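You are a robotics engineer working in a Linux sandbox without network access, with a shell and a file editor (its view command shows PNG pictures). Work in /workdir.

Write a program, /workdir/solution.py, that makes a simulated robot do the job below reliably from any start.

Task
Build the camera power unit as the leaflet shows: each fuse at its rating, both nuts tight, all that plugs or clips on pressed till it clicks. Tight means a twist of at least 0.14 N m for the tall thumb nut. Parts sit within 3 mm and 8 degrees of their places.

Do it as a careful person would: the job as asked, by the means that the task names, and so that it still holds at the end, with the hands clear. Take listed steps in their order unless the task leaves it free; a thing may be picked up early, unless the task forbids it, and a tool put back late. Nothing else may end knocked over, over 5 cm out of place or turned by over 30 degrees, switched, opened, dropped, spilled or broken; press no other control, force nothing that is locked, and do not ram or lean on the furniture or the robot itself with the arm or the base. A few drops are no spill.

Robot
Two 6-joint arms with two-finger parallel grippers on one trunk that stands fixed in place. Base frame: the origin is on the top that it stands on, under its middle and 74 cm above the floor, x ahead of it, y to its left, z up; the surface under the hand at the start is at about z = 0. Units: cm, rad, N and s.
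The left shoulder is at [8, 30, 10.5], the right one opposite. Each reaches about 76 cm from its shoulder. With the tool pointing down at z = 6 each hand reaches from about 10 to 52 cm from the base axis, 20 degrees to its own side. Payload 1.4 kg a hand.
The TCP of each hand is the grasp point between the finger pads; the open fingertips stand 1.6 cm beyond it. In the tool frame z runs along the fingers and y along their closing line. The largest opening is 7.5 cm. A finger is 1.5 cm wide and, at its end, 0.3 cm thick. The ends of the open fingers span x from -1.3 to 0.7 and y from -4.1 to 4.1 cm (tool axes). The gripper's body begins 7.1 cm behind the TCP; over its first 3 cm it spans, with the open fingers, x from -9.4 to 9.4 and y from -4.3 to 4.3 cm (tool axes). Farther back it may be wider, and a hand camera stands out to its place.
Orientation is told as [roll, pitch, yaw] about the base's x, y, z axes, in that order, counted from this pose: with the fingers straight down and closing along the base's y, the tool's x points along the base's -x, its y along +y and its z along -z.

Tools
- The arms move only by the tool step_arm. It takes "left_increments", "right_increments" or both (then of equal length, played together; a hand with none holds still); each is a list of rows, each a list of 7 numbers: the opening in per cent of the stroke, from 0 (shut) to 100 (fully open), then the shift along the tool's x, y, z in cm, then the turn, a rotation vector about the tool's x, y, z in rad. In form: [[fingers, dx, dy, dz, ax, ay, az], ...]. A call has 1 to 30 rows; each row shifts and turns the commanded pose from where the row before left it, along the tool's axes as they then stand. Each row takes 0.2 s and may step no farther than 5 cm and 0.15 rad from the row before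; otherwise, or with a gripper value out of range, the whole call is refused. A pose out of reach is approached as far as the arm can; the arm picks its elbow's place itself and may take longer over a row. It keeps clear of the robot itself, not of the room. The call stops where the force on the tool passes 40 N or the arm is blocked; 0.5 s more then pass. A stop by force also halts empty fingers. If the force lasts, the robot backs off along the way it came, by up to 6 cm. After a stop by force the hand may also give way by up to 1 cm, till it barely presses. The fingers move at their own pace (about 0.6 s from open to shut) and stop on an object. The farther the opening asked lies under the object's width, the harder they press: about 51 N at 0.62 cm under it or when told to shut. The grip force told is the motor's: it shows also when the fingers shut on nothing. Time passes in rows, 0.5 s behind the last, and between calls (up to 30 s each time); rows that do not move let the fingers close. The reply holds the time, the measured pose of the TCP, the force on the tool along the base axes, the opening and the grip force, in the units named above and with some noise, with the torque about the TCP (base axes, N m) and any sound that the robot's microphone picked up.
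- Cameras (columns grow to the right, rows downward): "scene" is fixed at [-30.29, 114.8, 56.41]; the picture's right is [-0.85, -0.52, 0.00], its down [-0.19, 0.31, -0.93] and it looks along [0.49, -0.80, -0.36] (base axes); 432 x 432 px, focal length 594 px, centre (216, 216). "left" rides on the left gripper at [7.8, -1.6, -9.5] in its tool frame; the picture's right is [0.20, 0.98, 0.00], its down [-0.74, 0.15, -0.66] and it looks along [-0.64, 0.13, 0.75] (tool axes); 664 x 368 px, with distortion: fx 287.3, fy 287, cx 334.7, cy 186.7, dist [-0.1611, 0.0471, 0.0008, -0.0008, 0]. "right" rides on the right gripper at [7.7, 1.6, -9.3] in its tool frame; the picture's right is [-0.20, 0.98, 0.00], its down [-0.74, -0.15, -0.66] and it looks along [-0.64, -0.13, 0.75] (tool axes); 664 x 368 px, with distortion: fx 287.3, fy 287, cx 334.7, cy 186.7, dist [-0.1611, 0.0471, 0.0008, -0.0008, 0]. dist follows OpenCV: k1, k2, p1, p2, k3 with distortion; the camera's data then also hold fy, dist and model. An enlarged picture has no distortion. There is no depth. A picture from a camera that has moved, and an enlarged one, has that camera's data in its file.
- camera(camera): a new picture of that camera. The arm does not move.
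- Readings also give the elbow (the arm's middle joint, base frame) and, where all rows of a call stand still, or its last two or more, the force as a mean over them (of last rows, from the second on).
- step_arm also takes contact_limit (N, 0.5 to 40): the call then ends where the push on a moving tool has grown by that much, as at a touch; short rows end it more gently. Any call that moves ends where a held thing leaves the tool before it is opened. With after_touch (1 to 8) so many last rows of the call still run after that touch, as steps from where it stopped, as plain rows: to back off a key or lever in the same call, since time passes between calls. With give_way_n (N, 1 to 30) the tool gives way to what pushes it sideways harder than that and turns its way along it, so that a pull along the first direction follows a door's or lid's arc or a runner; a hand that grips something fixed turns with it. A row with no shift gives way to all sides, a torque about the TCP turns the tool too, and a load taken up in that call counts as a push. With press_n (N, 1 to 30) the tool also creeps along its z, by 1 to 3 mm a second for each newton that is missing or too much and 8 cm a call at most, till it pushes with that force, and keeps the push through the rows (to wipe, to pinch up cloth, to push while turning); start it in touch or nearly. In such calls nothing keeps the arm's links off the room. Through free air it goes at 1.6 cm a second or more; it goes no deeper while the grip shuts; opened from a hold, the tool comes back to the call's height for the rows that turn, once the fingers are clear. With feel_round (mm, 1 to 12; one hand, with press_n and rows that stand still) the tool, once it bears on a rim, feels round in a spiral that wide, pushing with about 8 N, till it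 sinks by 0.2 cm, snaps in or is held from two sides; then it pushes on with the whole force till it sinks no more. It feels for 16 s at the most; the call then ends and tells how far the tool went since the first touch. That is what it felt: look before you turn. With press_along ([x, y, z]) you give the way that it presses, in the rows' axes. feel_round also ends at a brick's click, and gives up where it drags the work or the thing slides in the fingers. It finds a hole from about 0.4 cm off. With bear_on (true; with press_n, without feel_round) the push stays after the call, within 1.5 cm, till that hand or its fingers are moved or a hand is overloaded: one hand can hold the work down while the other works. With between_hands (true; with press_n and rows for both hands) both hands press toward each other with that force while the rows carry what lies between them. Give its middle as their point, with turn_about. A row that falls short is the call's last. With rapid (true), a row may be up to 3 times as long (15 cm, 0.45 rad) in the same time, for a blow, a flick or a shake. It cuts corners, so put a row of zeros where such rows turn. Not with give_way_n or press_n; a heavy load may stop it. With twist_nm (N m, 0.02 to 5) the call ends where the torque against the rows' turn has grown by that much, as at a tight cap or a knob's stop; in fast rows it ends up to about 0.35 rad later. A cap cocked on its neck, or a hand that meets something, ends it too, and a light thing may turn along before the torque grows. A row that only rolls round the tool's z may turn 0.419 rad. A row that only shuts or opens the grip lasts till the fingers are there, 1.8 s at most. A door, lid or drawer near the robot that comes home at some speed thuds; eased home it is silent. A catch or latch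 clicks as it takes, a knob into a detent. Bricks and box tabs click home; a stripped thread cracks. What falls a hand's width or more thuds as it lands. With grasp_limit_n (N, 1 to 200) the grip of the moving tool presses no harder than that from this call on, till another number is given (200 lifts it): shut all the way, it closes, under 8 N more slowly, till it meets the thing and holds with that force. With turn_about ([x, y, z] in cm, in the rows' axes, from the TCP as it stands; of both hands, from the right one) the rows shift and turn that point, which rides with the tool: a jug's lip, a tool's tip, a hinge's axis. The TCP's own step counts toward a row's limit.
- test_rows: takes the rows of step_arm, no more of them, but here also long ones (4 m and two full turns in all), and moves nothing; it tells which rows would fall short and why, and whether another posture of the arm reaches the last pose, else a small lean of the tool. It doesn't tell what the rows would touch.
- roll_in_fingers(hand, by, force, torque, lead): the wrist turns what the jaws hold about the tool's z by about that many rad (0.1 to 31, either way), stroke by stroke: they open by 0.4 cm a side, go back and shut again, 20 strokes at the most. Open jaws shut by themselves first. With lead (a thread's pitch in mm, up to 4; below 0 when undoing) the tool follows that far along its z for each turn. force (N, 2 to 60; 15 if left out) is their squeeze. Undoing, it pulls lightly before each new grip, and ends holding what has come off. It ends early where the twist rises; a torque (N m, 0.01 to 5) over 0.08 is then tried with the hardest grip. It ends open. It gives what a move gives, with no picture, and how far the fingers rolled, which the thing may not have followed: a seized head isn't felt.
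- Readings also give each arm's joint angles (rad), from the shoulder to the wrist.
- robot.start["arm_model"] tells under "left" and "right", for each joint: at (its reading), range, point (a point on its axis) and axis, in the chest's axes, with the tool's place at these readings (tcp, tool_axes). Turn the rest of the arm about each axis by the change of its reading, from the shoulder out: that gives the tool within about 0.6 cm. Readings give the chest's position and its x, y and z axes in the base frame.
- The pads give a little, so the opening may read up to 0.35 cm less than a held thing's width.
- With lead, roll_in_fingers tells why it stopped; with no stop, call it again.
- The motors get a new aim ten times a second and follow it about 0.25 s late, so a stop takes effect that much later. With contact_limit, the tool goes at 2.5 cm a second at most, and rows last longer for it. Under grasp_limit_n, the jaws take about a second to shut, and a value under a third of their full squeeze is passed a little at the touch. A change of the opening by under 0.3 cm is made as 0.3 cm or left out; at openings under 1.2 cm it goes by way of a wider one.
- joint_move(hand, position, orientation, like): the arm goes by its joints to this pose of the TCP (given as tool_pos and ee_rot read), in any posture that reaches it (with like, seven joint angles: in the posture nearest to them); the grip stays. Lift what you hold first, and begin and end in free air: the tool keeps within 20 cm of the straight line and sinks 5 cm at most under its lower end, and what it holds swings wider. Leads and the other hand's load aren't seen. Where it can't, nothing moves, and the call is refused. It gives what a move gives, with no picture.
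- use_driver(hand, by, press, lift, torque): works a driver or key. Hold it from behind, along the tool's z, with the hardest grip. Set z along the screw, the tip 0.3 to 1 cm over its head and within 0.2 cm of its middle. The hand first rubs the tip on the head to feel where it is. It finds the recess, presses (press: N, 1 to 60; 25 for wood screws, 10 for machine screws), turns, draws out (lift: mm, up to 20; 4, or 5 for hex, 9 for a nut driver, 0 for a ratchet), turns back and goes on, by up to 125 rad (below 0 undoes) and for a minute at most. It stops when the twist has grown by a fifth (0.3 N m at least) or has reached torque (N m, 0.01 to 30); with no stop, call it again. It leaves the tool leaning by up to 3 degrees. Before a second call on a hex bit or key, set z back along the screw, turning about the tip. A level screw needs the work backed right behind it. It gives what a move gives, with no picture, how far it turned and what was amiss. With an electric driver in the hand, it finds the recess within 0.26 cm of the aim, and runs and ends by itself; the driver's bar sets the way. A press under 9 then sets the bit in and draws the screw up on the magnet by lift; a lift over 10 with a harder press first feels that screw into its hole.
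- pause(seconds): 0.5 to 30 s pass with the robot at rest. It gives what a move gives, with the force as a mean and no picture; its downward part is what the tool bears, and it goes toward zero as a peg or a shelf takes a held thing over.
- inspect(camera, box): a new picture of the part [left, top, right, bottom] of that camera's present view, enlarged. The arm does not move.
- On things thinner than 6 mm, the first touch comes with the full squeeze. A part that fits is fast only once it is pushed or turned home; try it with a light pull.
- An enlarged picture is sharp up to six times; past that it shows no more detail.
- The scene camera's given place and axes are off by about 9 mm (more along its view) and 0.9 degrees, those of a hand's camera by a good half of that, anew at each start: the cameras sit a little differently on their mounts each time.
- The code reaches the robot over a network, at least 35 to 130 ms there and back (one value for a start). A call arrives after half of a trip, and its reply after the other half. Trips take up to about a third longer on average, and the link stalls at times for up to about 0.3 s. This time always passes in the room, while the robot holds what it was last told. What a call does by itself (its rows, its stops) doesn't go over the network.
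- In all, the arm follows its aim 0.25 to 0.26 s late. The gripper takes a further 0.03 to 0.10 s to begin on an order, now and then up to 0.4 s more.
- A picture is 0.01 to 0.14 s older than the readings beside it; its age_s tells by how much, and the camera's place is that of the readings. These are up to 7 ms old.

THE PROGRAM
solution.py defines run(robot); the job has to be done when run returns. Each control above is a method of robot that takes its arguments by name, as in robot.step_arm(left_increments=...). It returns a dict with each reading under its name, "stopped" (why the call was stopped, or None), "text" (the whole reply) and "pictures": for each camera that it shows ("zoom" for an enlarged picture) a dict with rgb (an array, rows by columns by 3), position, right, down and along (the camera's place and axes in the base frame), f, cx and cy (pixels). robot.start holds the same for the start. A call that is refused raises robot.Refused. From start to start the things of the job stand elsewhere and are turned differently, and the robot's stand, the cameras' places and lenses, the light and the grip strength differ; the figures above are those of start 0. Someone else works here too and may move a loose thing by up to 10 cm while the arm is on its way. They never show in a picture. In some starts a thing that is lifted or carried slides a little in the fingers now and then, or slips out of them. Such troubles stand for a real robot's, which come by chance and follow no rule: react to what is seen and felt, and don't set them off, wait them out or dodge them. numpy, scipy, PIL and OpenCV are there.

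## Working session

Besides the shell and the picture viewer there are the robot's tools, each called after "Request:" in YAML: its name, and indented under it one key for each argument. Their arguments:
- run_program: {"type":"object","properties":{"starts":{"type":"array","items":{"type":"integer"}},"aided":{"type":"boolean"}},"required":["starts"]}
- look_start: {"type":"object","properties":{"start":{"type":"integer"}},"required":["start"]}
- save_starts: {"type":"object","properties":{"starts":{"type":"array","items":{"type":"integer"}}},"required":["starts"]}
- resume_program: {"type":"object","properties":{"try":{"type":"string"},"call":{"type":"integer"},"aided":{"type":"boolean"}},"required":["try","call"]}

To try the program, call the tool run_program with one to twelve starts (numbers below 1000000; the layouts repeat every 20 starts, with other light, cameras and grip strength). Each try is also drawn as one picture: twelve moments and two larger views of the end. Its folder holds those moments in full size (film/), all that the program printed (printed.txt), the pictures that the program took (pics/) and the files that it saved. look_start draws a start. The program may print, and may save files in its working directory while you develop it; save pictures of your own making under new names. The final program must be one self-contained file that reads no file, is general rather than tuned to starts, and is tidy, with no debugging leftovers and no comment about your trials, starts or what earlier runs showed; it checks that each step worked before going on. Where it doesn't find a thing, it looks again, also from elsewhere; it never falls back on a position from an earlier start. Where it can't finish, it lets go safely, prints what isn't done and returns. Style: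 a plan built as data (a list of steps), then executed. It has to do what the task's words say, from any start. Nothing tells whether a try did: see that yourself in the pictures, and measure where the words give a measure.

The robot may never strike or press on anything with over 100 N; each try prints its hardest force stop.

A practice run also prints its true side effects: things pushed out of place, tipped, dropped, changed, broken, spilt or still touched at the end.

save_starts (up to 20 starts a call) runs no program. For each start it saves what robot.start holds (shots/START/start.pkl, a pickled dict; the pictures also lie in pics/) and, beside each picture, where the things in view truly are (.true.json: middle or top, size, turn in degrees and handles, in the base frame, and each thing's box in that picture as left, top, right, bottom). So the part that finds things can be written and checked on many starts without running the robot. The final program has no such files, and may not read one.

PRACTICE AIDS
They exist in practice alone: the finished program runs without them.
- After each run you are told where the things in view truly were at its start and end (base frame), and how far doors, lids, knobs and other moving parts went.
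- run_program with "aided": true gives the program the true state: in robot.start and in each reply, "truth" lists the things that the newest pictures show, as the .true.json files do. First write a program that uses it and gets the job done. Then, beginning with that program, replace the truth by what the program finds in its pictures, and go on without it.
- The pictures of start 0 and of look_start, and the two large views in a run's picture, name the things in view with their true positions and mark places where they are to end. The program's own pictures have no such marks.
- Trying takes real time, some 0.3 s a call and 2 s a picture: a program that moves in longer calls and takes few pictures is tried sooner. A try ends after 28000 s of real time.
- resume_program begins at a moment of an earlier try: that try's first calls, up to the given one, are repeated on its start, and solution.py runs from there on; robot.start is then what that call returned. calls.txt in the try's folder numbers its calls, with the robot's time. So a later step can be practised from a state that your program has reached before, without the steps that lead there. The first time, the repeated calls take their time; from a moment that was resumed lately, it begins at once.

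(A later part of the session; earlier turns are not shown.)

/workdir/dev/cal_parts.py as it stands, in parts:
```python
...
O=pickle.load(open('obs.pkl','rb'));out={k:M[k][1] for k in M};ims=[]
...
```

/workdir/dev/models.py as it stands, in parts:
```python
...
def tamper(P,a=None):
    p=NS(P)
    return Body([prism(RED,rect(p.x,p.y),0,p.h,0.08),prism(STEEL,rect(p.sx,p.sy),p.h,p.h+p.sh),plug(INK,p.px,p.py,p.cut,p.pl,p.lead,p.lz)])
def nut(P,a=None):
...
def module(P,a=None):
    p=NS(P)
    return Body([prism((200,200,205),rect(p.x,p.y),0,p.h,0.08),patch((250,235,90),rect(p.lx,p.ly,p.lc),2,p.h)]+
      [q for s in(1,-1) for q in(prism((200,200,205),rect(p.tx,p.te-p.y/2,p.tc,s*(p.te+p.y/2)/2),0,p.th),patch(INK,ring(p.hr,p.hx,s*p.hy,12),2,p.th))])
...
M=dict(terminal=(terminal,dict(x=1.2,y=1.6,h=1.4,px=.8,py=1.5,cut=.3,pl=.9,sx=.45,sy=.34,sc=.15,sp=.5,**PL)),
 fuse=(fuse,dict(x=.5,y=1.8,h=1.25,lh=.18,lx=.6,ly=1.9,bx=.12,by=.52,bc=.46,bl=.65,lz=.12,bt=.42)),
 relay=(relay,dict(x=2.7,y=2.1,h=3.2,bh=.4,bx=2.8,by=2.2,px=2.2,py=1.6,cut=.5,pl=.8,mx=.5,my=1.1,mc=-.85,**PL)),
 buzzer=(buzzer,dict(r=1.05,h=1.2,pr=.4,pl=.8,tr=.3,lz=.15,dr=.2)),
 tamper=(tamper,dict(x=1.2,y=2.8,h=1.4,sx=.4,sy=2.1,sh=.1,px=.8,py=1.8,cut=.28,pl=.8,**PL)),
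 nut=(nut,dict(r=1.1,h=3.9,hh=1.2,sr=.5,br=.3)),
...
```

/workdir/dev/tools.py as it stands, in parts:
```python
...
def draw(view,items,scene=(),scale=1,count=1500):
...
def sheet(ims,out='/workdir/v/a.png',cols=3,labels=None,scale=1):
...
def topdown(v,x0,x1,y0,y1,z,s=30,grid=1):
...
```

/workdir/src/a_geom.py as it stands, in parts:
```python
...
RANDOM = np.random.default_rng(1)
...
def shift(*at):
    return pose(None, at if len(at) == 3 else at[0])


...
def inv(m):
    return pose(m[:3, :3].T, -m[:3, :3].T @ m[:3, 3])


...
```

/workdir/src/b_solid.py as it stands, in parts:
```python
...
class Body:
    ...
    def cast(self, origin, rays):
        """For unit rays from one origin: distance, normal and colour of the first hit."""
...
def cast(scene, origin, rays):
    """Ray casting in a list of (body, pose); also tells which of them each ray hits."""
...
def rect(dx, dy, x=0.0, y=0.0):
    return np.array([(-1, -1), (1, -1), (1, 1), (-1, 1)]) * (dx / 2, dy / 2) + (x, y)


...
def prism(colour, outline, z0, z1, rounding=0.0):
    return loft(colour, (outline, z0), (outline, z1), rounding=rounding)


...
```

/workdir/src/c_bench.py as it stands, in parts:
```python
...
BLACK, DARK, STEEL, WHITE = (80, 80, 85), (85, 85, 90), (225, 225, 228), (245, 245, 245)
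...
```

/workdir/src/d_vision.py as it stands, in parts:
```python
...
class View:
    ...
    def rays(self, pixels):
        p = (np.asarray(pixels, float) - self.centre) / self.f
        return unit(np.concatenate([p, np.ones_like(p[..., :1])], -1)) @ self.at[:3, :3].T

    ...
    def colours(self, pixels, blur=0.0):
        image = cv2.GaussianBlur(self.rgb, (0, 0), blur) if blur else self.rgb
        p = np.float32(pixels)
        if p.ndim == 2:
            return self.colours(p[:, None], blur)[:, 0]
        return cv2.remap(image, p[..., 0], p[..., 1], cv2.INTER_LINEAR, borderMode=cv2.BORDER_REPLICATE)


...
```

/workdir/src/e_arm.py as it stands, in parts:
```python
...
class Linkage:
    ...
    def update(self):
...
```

View /workdir/v/c0.png

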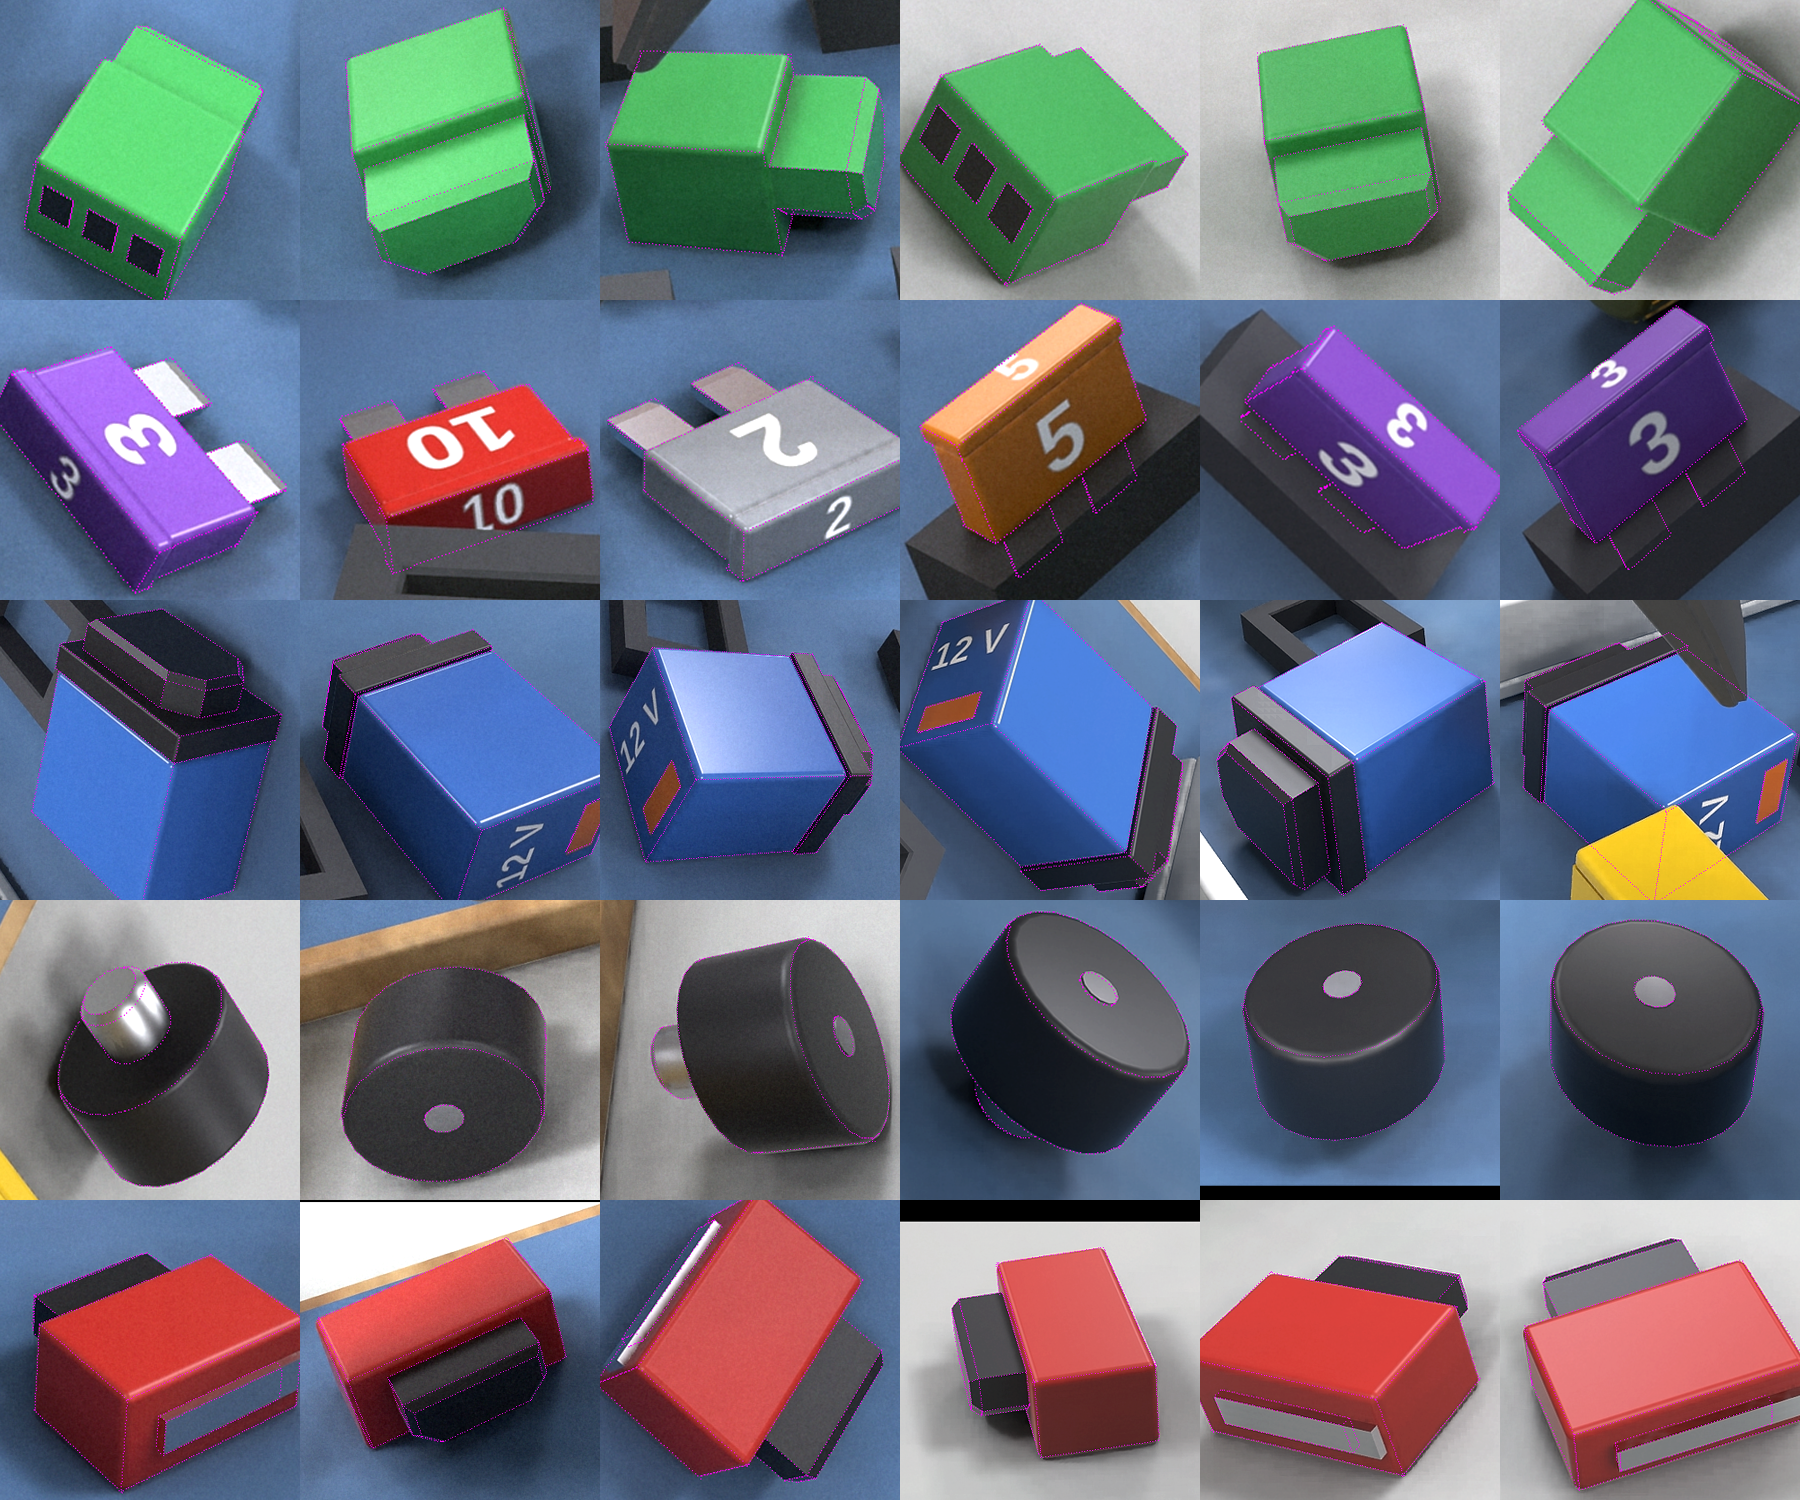

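View /workdir/v/c1.png

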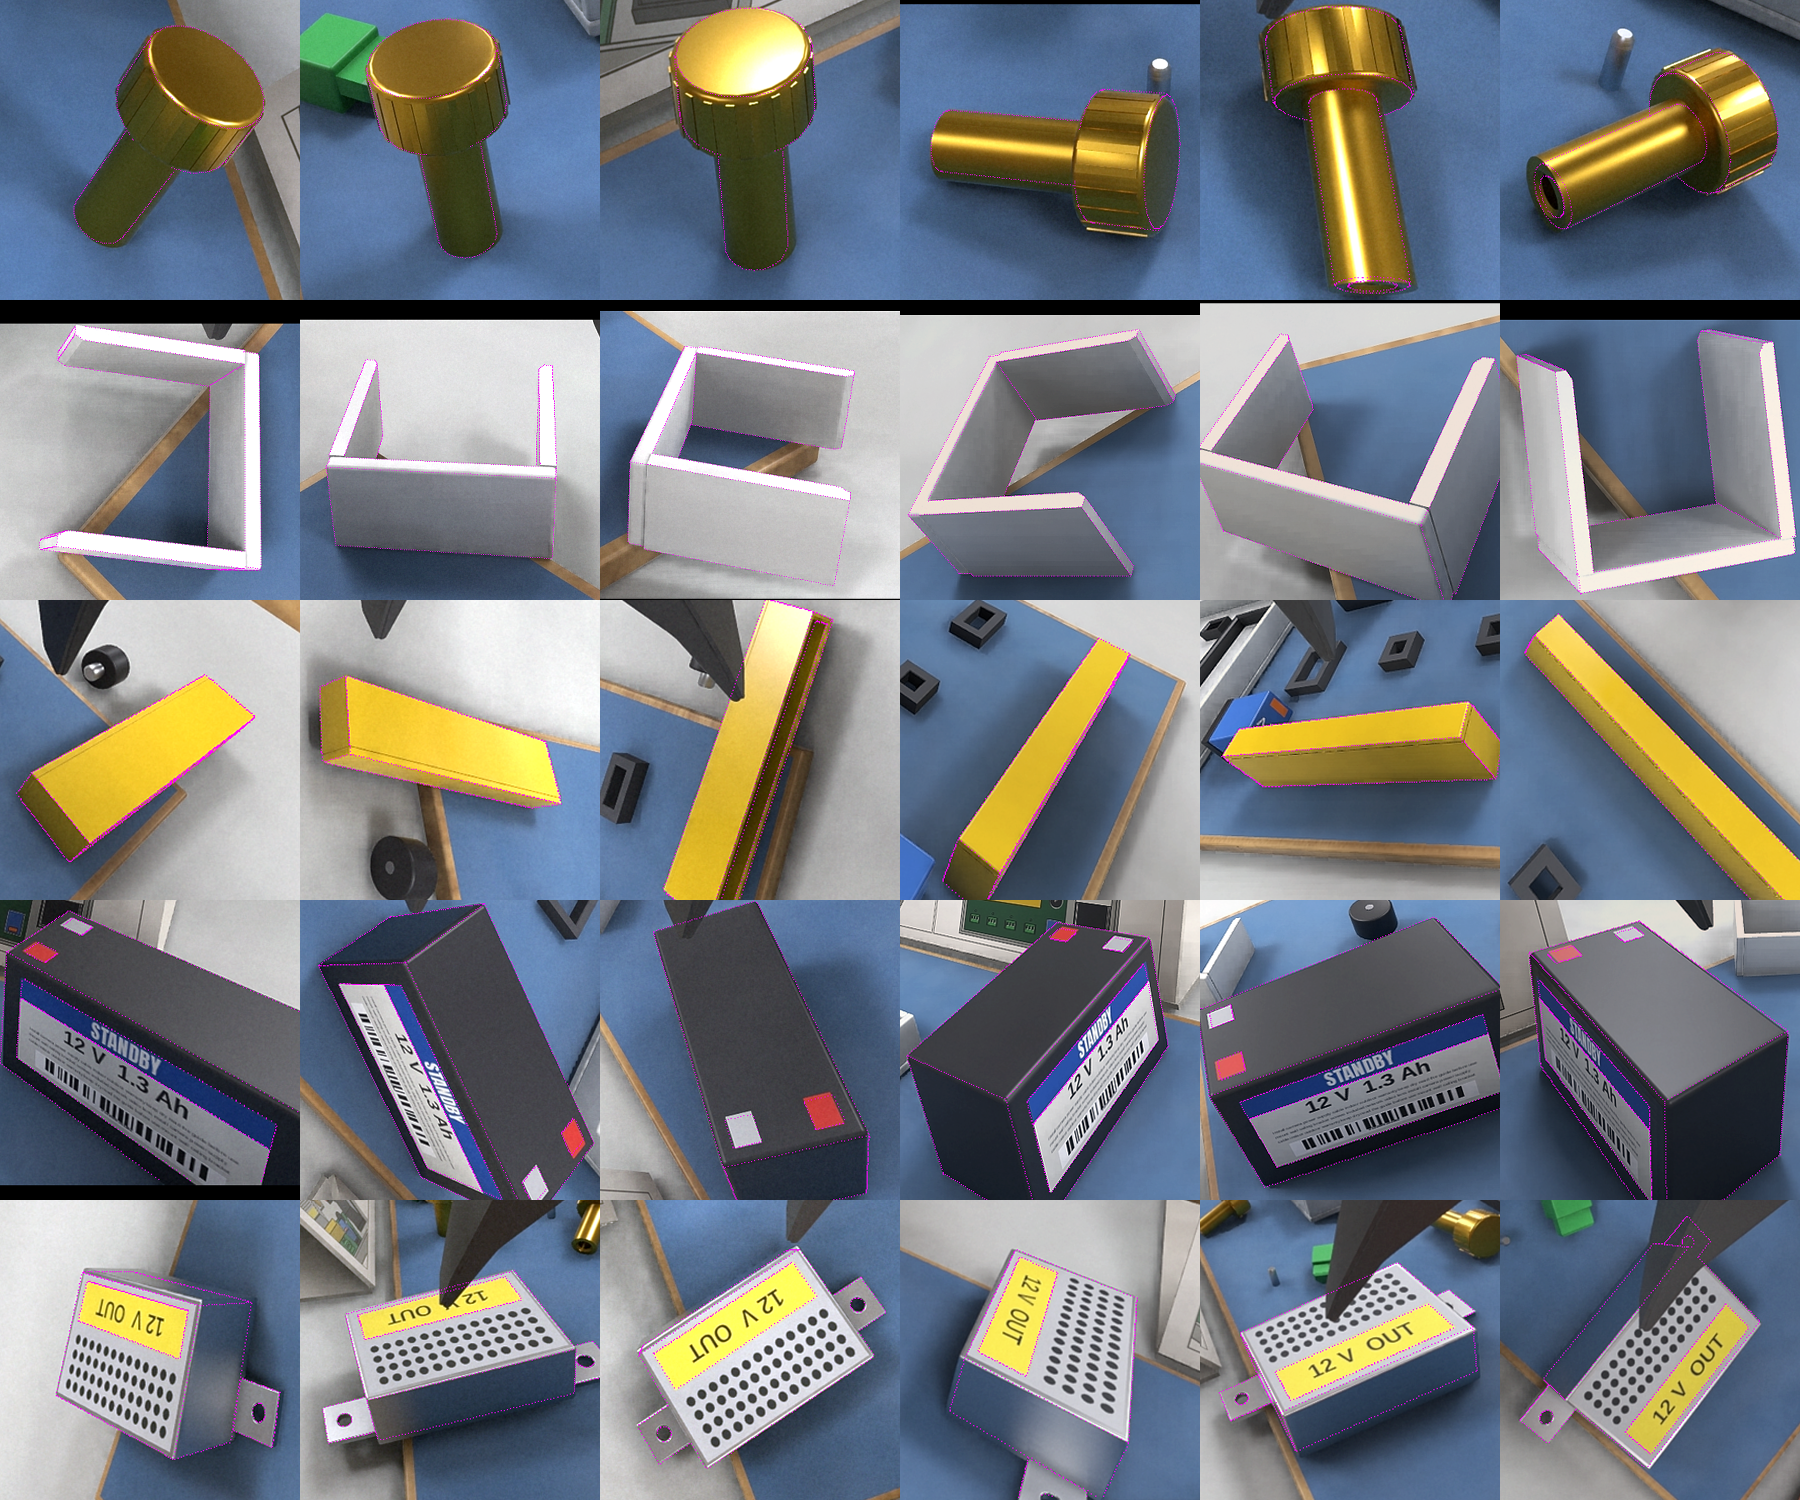

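```bash
cd /workdir/dev && python3 - <<'E'
import json
P=json.load(open('parts.json'))
P['terminal']={k:v*1.025 for k,v in P['terminal'].items()}
P['fuse'].update(bx=0.14,bl=0.66,lz=0.12,bt=0.52)
P['tamper'].update(sy=2.1)
P['nut'].update(sr=0.6,r=1.08,hh=1.15,br=.33)
P['module'].update(x=5.1,y=8.0,h=2.8,th=0.2,te=5.95)
P['guard'].update(ix=0.95,iy=12.45,x=1.5,h=2.9)
json.dump(P,open('parts.json','w'))
E
sed -i "s/FIX=dict(.*/FIX=dict(terminal=['y'],fuse=['ly','bx','lz'],relay=['bx'],buzzer=['r'],tamper=['y'],nut=['h'],clip=['y'],guard=['y','ix','iy'],battery=['x'],module=['hy','h','th'])/; s/for pace,wide in .*/for pace,wide in ((2,(4,3,2.5,1.5)),):/" cal_parts.py
cat >> cal_parts.py <<'E'
for k in M:
    acc={}
    for o in O[k]:
        v=o['view'];b=M[k][0](out[k],o['arg']);px=RANDOM.uniform(0,v.size-1,(20000,2));r,n,c,w=cast([(b,o['at']),*o['scene']],v.eye,v.rays(px));s=v.colours(px)
        for col in np.unique(c[w==0],axis=0):
            for nm,m in (('top',n[:,2]>0.8),('side',n[:,2]<0.4)):
                m=m&(w==0)&(c==col).all(1)
                if m.sum()>15: acc.setdefault((tuple(col.astype(int).tolist()),nm),[]).append(np.median(s[m],0))
    for key,x in sorted(acc.items()): print(k,key,len(x),np.median(x,0).round(),np.percentile(np.sum(x,1)/3,[0,100]).round())
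o=O['module'];b=module(out['module'])
sheet([draw(x['view'],[(b,x['at'])]) for x in o],'/workdir/v/m.png',2)
E
python3 cal_parts.py terminal fuse tamper nut module guard
```

```text
terminal
rms 0.414 support [0.47 0.37 0.37 0.52 0.45 0.35 0.3  0.44 0.45 0.32 0.37 0.4  0.46 0.4  0.4  0.33 0.33 0.4  0.36 0.35 0.41 0.32 0.46 0.27]
x=1.239(2)  h=1.501(2)  px=0.793(2)  py=1.504(2)  cut=0.311(3)  pl=0.796(1)  sx=0.495(3)  sy=0.336(2)  sc=0.084(2)  sp=0.502(1)  lead=0.085(1)  lz=0.120(1)
fuse
rms 0.411 support [0.4  0.31 0.44 0.31 0.29 0.2  0.27 0.32 0.43 0.48 0.25 0.35]
x=0.503(3)  y=1.840(3)  h=1.239(6)  lh=0.196(7)  lx=0.554(3)  by=0.530(3)  bc=0.470(1)  bl=0.681(4)  bt=0.459(9)
tamper
rms 0.396 support [0.28 0.24 0.33 0.2  0.26 0.18]
x=1.198(4)  h=1.502(3)  sx=0.419(7)  sy=1.855(14)  sh=0.109(2)  px=0.793(6)  py=1.829(4)  cut=0.294(8)  pl=0.715(3)  lead=0.088(3)  lz=0.120(3)
nut
rms 0.458 support [0.2  0.19 0.23 0.17 0.15 0.18 0.16 0.19 0.22 0.17 0.13 0.2 ]
r=1.083(2)  hh=1.183(3)  sr=0.586(2)  br=0.445(10)
module
rms 0.384 support [0.54 0.51 0.63 0.57 0.5  0.52]
x=4.888(13)  y=7.887(18)  lx=1.607(7)  ly=6.775(20)  lc=-1.355(6)  tx=1.774(13)  te=5.965(14)  tc=1.123(9)  hr=0.308(8)  hx=1.100(13)
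guard
rms 0.258 support [0.47 0.51 0.27 0.34 0.57 0.55]
x=1.469(8)  h=2.872(16)
terminal ((45, 45, 50), 'side') 9 [44. 52. 53.] [ 26. 131.]
terminal ((80, 200, 100), 'side') 24 [49. 96. 57.] [ 40. 104.]
terminal ((80, 200, 100), 'top') 24 [ 87. 185. 106.] [ 96. 160.]
fuse ((140, 60, 220), 'side') 3 [53. 35. 90.] [58. 75.]
fuse ((140, 60, 220), 'top') 3 [149.  95. 216.] [140. 178.]
fuse ((150, 155, 170), 'side') 3 [57. 62. 71.] [ 62. 104.]
fuse ((150, 155, 170), 'top') 3 [146. 149. 156.] [147. 179.]
fuse ((225, 55, 50), 'side') 3 [87. 37. 44.] [51. 60.]
fuse ((225, 55, 50), 'top') 3 [199.  59.  50.] [ 94. 114.]
fuse ((225, 225, 228), 'side') 11 [53. 61. 85.] [30. 86.]
fuse ((225, 225, 228), 'top') 7 [176. 174. 178.] [104. 250.]
fuse ((245, 140, 60), 'side') 3 [107.  66.  26.] [50. 80.]
fuse ((245, 140, 60), 'top') 3 [238. 153. 111.] [144. 199.]
relay ((45, 45, 50), 'side') 6 [26. 31. 40.] [23. 42.]
relay ((45, 45, 50), 'top') 6 [70. 70. 73.] [ 48. 154.]
relay ((70, 130, 240), 'side') 6 [ 37.  65. 119.] [57. 86.]
relay ((70, 130, 240), 'top') 6 [ 79. 133. 227.] [135. 194.]
relay ((245, 140, 60), 'side') 4 [136.  75.  44.] [ 72. 107.]
buzzer ((45, 45, 50), 'side') 6 [38. 41. 45.] [26. 62.]
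buzzer ((45, 45, 50), 'top') 6 [72. 71. 72.] [ 59. 103.]
buzzer ((150, 155, 170), 'side') 2 [114. 115. 118.] [111. 121.]
buzzer ((150, 155, 170), 'top') 3 [158. 158. 164.] [145. 161.]
buzzer ((225, 225, 228), 'side') 3 [118. 108.  98.] [ 44. 131.]
buzzer ((225, 225, 228), 'top') 2 [159. 158. 161.] [128. 191.]
tamper ((45, 45, 50), 'side') 5 [22. 28. 38.] [16. 54.]
tamper ((45, 45, 50), 'top') 6 [69. 69. 71.] [ 45. 127.]
tamper ((225, 55, 50), 'side') 6 [95. 37. 40.] [40. 82.]
tamper ((225, 55, 50), 'top') 6 [217.  82.  81.] [108. 158.]
tamper ((225, 225, 228), 'side') 4 [ 98. 108. 122.] [ 80. 126.]
tamper ((225, 225, 228), 'top') 4 [115.  56.  57.] [ 57. 211.]
nut ((45, 45, 50), 'side') 3 [62. 64. 30.] [36. 55.]
nut ((190, 140, 35), 'side') 12 [60. 62. 26.] [38. 57.]
nut ((190, 140, 35), 'top') 12 [151. 114.  42.] [ 69. 195.]
clip ((245, 245, 245), 'side') 6 [132. 135. 141.] [106. 182.]
clip ((245, 245, 245), 'top') 6 [250. 246. 241.] [226. 270.]
guard ((250, 215, 45), 'side') 6 [126. 105.  38.] [ 65. 123.]
guard ((250, 215, 45), 'top') 6 [237. 197.  47.] [152. 177.]
battery ((40, 80, 200), 'side') 5 [ 32.  50. 106.] [58. 98.]
battery ((80, 80, 85), 'side') 6 [30. 36. 46.] [31. 51.]
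battery ((80, 80, 85), 'top') 6 [77. 77. 82.] [ 64. 127.]
battery ((225, 55, 50), 'top') 6 [209.  70.  66.] [107. 146.]
battery ((225, 225, 228), 'top') 6 [197. 198. 205.] [174. 212.]
battery ((245, 245, 245), 'side') 5 [124. 126. 132.] [117. 202.]
module ((45, 45, 50), 'top') 2 [50. 53. 55.] [46. 59.]
module ((200, 200, 205), 'side') 6 [65. 79. 99.] [ 61. 172.]
module ((200, 200, 205), 'top') 6 [201. 202. 206.] [170. 217.]
module ((250, 235, 90), 'top') 6 [253. 236.  89.] [162. 214.]
```

View /workdir/v/m.png

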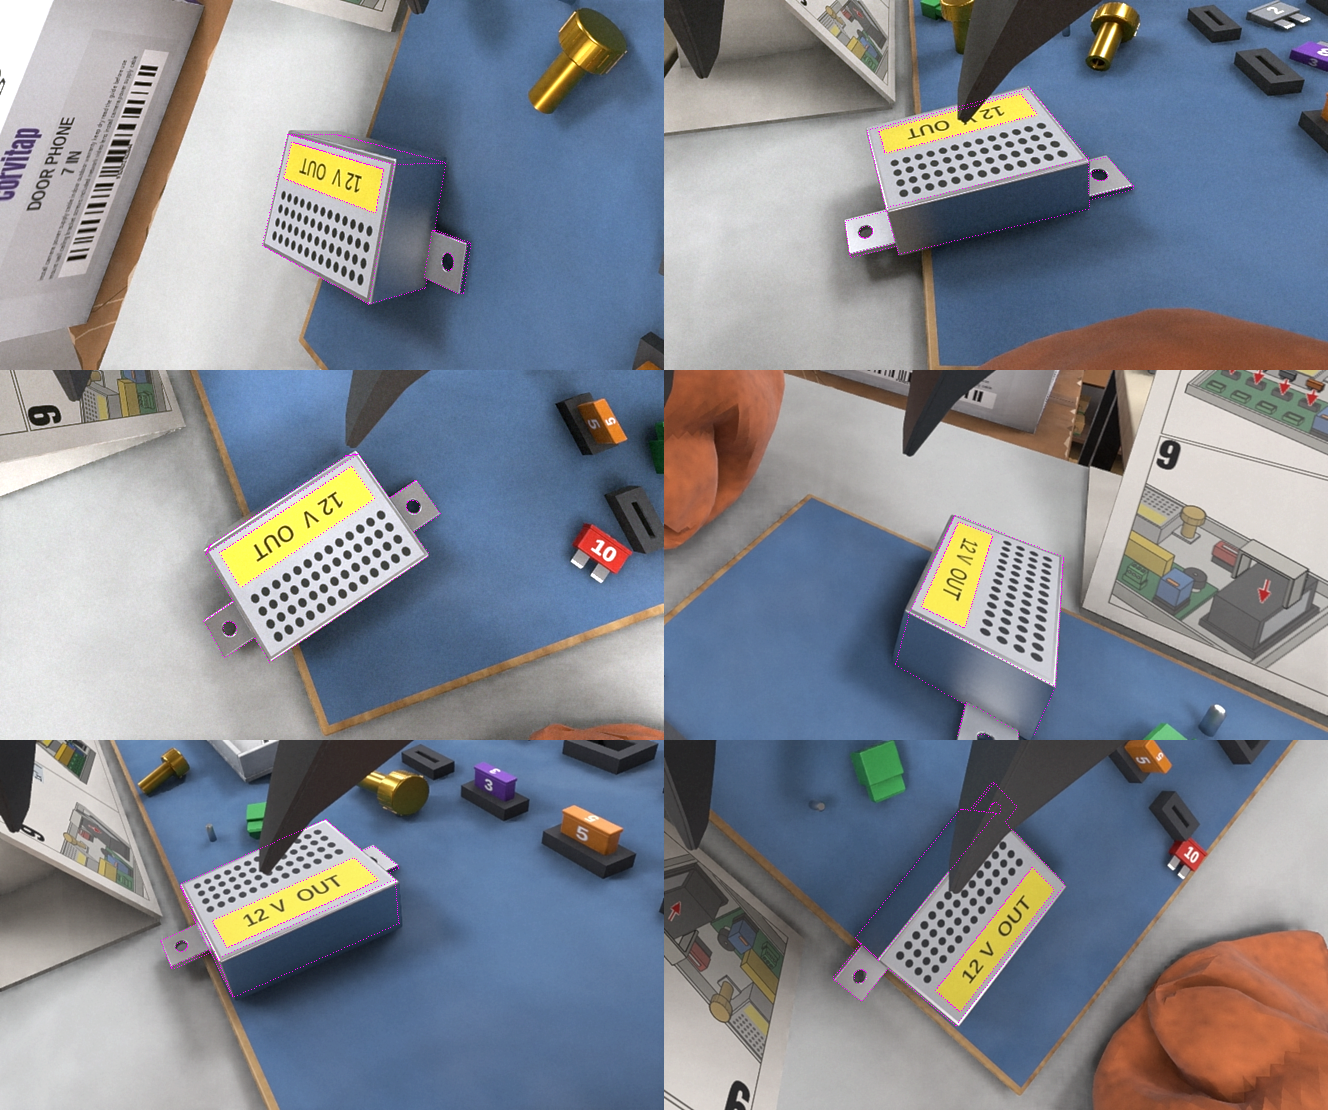

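```bash
cd /workdir/dev && python3 - <<'E'
import re,json
s=open('models.py').read()
s=s.replace("prism(STEEL,rect(p.sx,p.sy),p.h,p.h+p.sh)","prism(STEEL,rect(p.sx,p.sy,0,p.sc),p.h,p.h+p.sh)").replace("sy=2.1,sh=.1","sy=2.1,sc=0,sh=.1")
open('models.py','w').write(s)
E
cp parts.json parts0.json; cp obs.pkl obs0.pkl
for sc in 0.19 -0.19; do cp parts0.json parts.json; cp obs0.pkl obs.pkl; python3 - <<E
import json
P=json.load(open('parts.json'));P['tamper'].update(sy=2.22,sc=$sc);json.dump(P,open('parts.json','w'))
E
python3 cal_parts.py tamper | head -3; done
cat > show.py <<'E'
from models import *
O=pickle.load(open('obs.pkl','rb'));b=module(M['module'][1]);ims=[]
for o in O['module']:
    v=o['view'];import copy;w=copy.copy(v);w.at=inv(o['at'])@v.at
    ims.append(topdown(w,-3,3,-4.5,4.5,2.8,70,1))
sheet(ims,'/workdir/v/m.png',3)
E
python3 show.py; python3 - <<'E'
import json,glob,numpy as np
R={}
for s in range(20):
    T={}
    for f in glob.glob(f'/workdir/shots/{s}/pics/*.true.json'):
        d=json.load(open(f));d=d if isinstance(d,list) else d.get('things',d)
        for t in d: T[t['name'],tuple(t['centre'])]=t
    c=[np.array(k[1]) for k in T if 'chassis' in k[0]][0]
    print(s,c[:2],[t['yaw'] for k,t in T.items() if 'chassis' in k[0]],len(T),end=' | ')
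    for k,t in T.items(): R.setdefault(k[0],[]).append(np.r_[np.array(k[1])[:2]-c[:2],k[1][:2]])
print()
for k,x in R.items(): print(k,len(x),np.min(x,0).round(),np.max(x,0).round())
E
```

```text
tamper
rms 0.369 support [0.27 0.25 0.33 0.19 0.25 0.18]
x=1.200(4)  h=1.503(3)  sx=0.411(6)  sy=2.195(26)  sc=0.080(13)  sh=0.114(2)  px=0.821(6)  py=1.832(4)  cut=0.330(8)  pl=0.711(3)  lead=0.086(3)  lz=0.121(3)
tamper
rms 0.363 support [0.29 0.25 0.34 0.19 0.27 0.19]
x=1.193(4)  h=1.499(3)  sx=0.408(6)  sy=2.201(9)  sc=-0.206(5)  sh=0.113(2)  px=0.818(6)  py=1.829(4)  cut=0.328(8)  pl=0.708(3)  lead=0.085(3)  lz=0.121(3)Traceback (most recent call last):
  File "<stdin>", line 8, in <module>
IndexError: list index out of range
```

View /workdir/v/m.png

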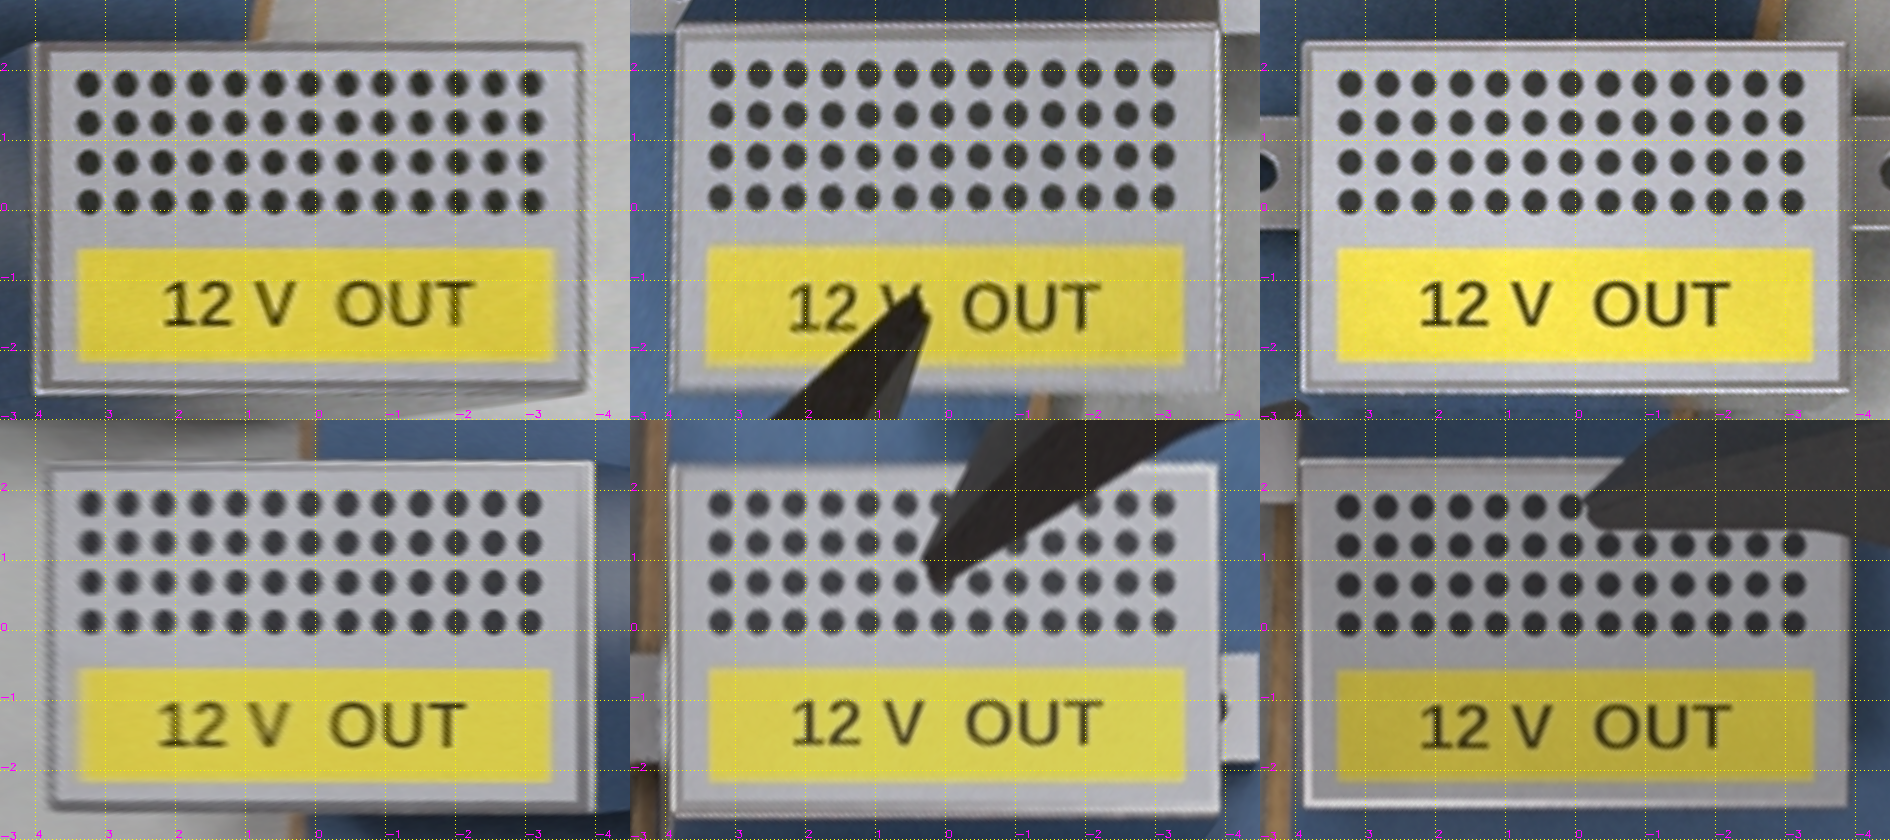

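```bash
cd /workdir/dev && python3 - <<'E'
from models import *
P=json.load(open('parts.json'));P['module'].update(x=5.05,y=7.86,lc=-1.255,tc=1.21,hx=1.2);json.dump(P,open('parts.json','w'))
O=pickle.load(open('obs.pkl','rb'))
for o in O['module']: o['at']=o['at']@shift(-0.1,0,0)
pickle.dump(O,open('obs.pkl','wb'))
E
sed -i "s/for pace,wide in .*/for pace,wide in ((1,(1.5,1.2,1)),):/" cal_parts.py; python3 cal_parts.py module | head -3; cat parts.json | python3 -c "
import json,sys
for k,P in json.load(sys.stdin).items(): print(k,{a:round(b,3) for a,b in P.items()})"; cat poses.py; head -c 600 ../shots/0/pics/000_scene.true.json
```

```text
module
rms 0.389 support [0.53 0.54 0.61 0.56 0.49 0.52]
x=5.090(13)  y=7.877(18)  lx=1.607(7)  ly=6.781(19)  lc=-1.264(6)  tx=1.771(13)  te=5.961(14)  tc=1.224(9)  hr=0.305(8)  hx=1.199(13)
terminal {'x': 1.239, 'y': 1.64, 'h': 1.501, 'px': 0.793, 'py': 1.504, 'cut': 0.311, 'pl': 0.796, 'sx': 0.495, 'sy': 0.336, 'sc': 0.084, 'sp': 0.502, 'lead': 0.085, 'lz': 0.12}
fuse {'x': 0.503, 'y': 1.84, 'h': 1.239, 'lh': 0.196, 'lx': 0.554, 'ly': 1.9, 'bx': 0.14, 'by': 0.53, 'bc': 0.47, 'bl': 0.681, 'lz': 0.12, 'bt': 0.459}
relay {'x': 2.744, 'y': 2.075, 'h': 3.411, 'bh': 0.499, 'bx': 2.8, 'by': 2.143, 'px': 2.22, 'py': 1.625, 'cut': 0.415, 'pl': 0.601, 'mx': 0.504, 'my': 1.218, 'mc': -0.914, 'lead': 0.093, 'lz': 0.117}
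buzzer {'r': 1.05, 'h': 1.304, 'pr': 0.397, 'pl': 0.725, 'tr': 0.318, 'lz': 0.084, 'dr': 0.205}
tamper {'x': 1.193, 'y': 2.8, 'h': 1.499, 'sx': 0.408, 'sy': 2.201, 'sc': -0.206, 'sh': 0.113, 'px': 0.818, 'py': 1.829, 'cut': 0.328, 'pl': 0.708, 'lead': 0.085, 'lz': 0.121}
nut {'r': 1.083, 'h': 3.9, 'hh': 1.183, 'sr': 0.586, 'br': 0.445}
clip {'x': 2.354, 'y': 5.1, 't': 0.424, 'lx': 2.404, 'lt': 0.361, 'lc': 2.385, 'l': 4.299, 'lz': 0.22, 'lead': 0.125}
guard {'x': 1.469, 'y': 13, 'h': 2.872, 'ix': 0.95, 'iy': 12.45}
battery {'x': 9.7, 'y': 4.265, 'h': 5.173, 's': 0.884, 'sx': 3.901, 'sy': 1.24, 'lx': 8.089, 'lz0': 0.871, 'lz1': 3.587, 'lz2': 4.455}
module {'x': 5.09, 'y': 7.877, 'h': 2.8, 'lx': 1.607, 'ly': 6.781, 'lc': -1.264, 'tx': 1.771, 'te': 5.961, 'tc': 1.224, 'th': 0.2, 'hr': 0.305, 'hx': 1.199, 'hy': 5.1}
import json,glob,collections
D=collections.defaultdict(list)
for s in range(20):
    seen={}
    for f in glob.glob(f'shots/{s}/pics/*.true.json'):
        d=json.load(open(f))
        for t in (d if isinstance(d,list) else d.get('things',d)): seen[(t['name'],tuple(t['centre']))]=t
    for t in seen.values():
        n=t['name'];n='fuse' if 'blade' in n else n
        z=t.get('foot_top_z',[0,0])
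        D[n].append(f"{s}:({t['centre'][0]:.0f},{t['centre'][1]:.0f})t{t.get('tilt')}h{z[1]-z[0]:.1f}")
for n,l in D.items(): print(n,len(l),' '.join(l));print()
{"time_s": 0.0, "things": [{"name": "supply module", "centre": [46.3, 36.8, 2.3], "size": [11.9, 5.1, 2.8], "yaw": 122.0, "tilt": 0, "foot_top_z": [0.9, 3.7], "box": [78, 255, 111, 291]}, {"name": "standby block battery", "centre": [45.5, -12.0, 3.5], "size": [4.3, 9.7, 5.2], "yaw": -90.0, "tilt": 0, "foot_top_z": [0.9, 6.1], "box": [203, 182, 242, 210]}, {"name": "purple blade fuse", "centre": [36.0, 31.0, 1.9], "size": [1.9, 0.6, 1.9], "yaw": -90.0, "tilt": 0, "foot_top_z": [1.0, 2.9], "box": [149, 267, 157, 276]}, {"name": "terminal block", "centre": [20.1, 19.7, 0.6], "size": [1.6, 1.2, 2.
```

```bash
cd /workdir; python3 - <<'E'
import json,glob,numpy as np
R={}
for s in range(20):
    T={}
    for f in glob.glob(f'/workdir/shots/{s}/pics/*.true.json'):
        for t in json.load(open(f))['things']: T[t['name'],tuple(t['centre'])]=t
    ref={k[0]:k[1] for k in T if any(x in k[0] for x in('chassis','board','leaflet','shirt'))}
    print(s,len(T),ref)
E
```

```text
0 16 {}
1 16 {'orange t-shirt': (46.1, 46.9, 4.6)}
2 16 {}
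3 16 {}
4 16 {}
5 16 {'orange t-shirt': (41.1, 46.9, 4.6), 'blue job board': (34.0, -2.0, 1.1)}
6 16 {'orange t-shirt': (46.1, 46.9, 4.6)}
7 16 {}
8 16 {}
9 16 {}
10 16 {'orange t-shirt': (41.1, 46.9, 4.6), 'blue job board': (34.0, -2.0, 1.1), 'power unit chassis': (31.5, -2.0, 2.1), 'power unit leaflet': (58.3, -2.0, 13.3)}
11 16 {'orange t-shirt': (41.1, 46.9, 4.6), 'blue job board': (34.0, -2.0, 1.1), 'power unit chassis': (31.5, -2.0, 2.1)}
12 16 {'orange t-shirt': (36.1, 51.9, 4.6), 'power unit leaflet': (53.3, 3.0, 13.3)}
13 16 {'orange t-shirt': (46.1, 46.9, 4.6)}
14 16 {}
15 16 {}
16 16 {'orange t-shirt': (46.1, 46.9, 4.6)}
17 16 {'orange t-shirt': (41.1, 51.9, 4.6), 'blue job board': (34.0, 3.0, 1.1), 'power unit chassis': (31.5, 3.0, 2.1)}
18 16 {}
19 16 {}
```

```bash
cd /workdir; python3 - <<'E'
import cv2
a=cv2.imread('runs/'+[d for d in __import__('os').listdir('runs') if d.startswith('007')][0]+'/pics/018_zoom.png')
cv2.imwrite('v/l.png',cv2.resize(a[::-1,::-1],None,fx=2,fy=2,interpolation=cv2.INTER_CUBIC))
E
```

```text
(no output)
```

View /workdir/v/l.png

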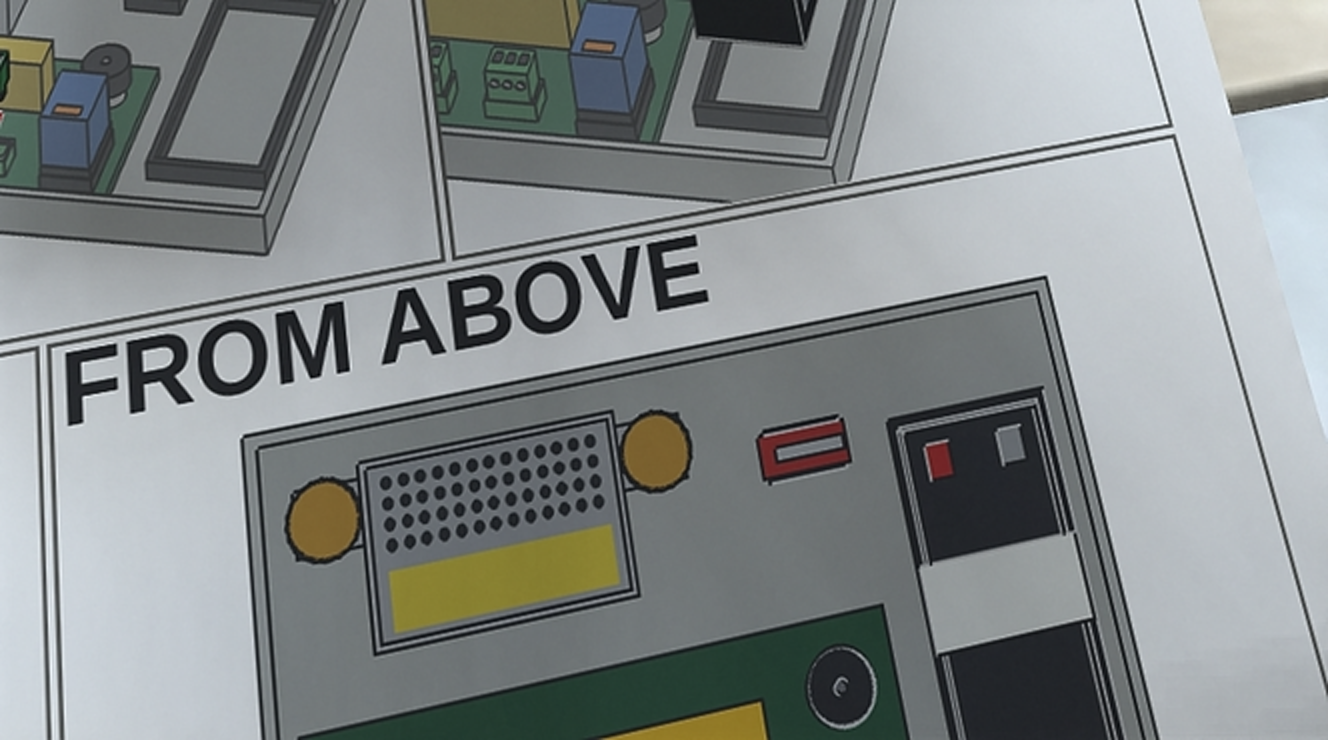

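```bash
cd /workdir; python3 - <<'E'
import cv2,numpy as np
px=np.float32([(243,437),(1047,277),(322,520),(656,451),(842,687),(884,605),(804,450)])
w=np.float32([(8.5,13),(8.5,-13),(5.8,10.8),(5.8,.6),(-1.4,-3.8),(.4,-5.5),(5,-4)])
H=cv2.findHomography(px,w)[0]
f=lambda p:cv2.perspectiveTransform(np.float32(p)[None],H)[0].round(2)
print(f(px)-w)
print('clip',f([(921,566),(1075,533),(1090,618),(938,654)]))
print('squares',f([(939,460),(1012,445)]),'tray',f([(888,421),(1043,388)]),'guard',f([(763,701)]),'module',f([(358,464),(612,411),(638,596),(376,654)]))
E
```

```text
[[ 0.         -0.01000023]
 [ 0.01000023  0.        ]
 [ 0.00999975  0.01000023]
 [ 0.         -0.02000004]
 [ 0.          0.        ]
 [ 0.00999999 -0.01000023]
 [-0.03000021  0.01999998]]
clip [[  1.2   -6.87]
 [  1.16 -11.83]
 [ -1.12 -11.65]
 [ -1.14  -6.83]]
squares [[  3.91  -8.12]
 [  3.9  -10.53]] tray [[  5.29  -6.78]
 [  5.3  -11.96]] guard [[-1.29 -1.42]] module [[7.12 9.63]
 [7.16 1.76]
 [2.05 1.76]
 [2.04 9.54]]
```

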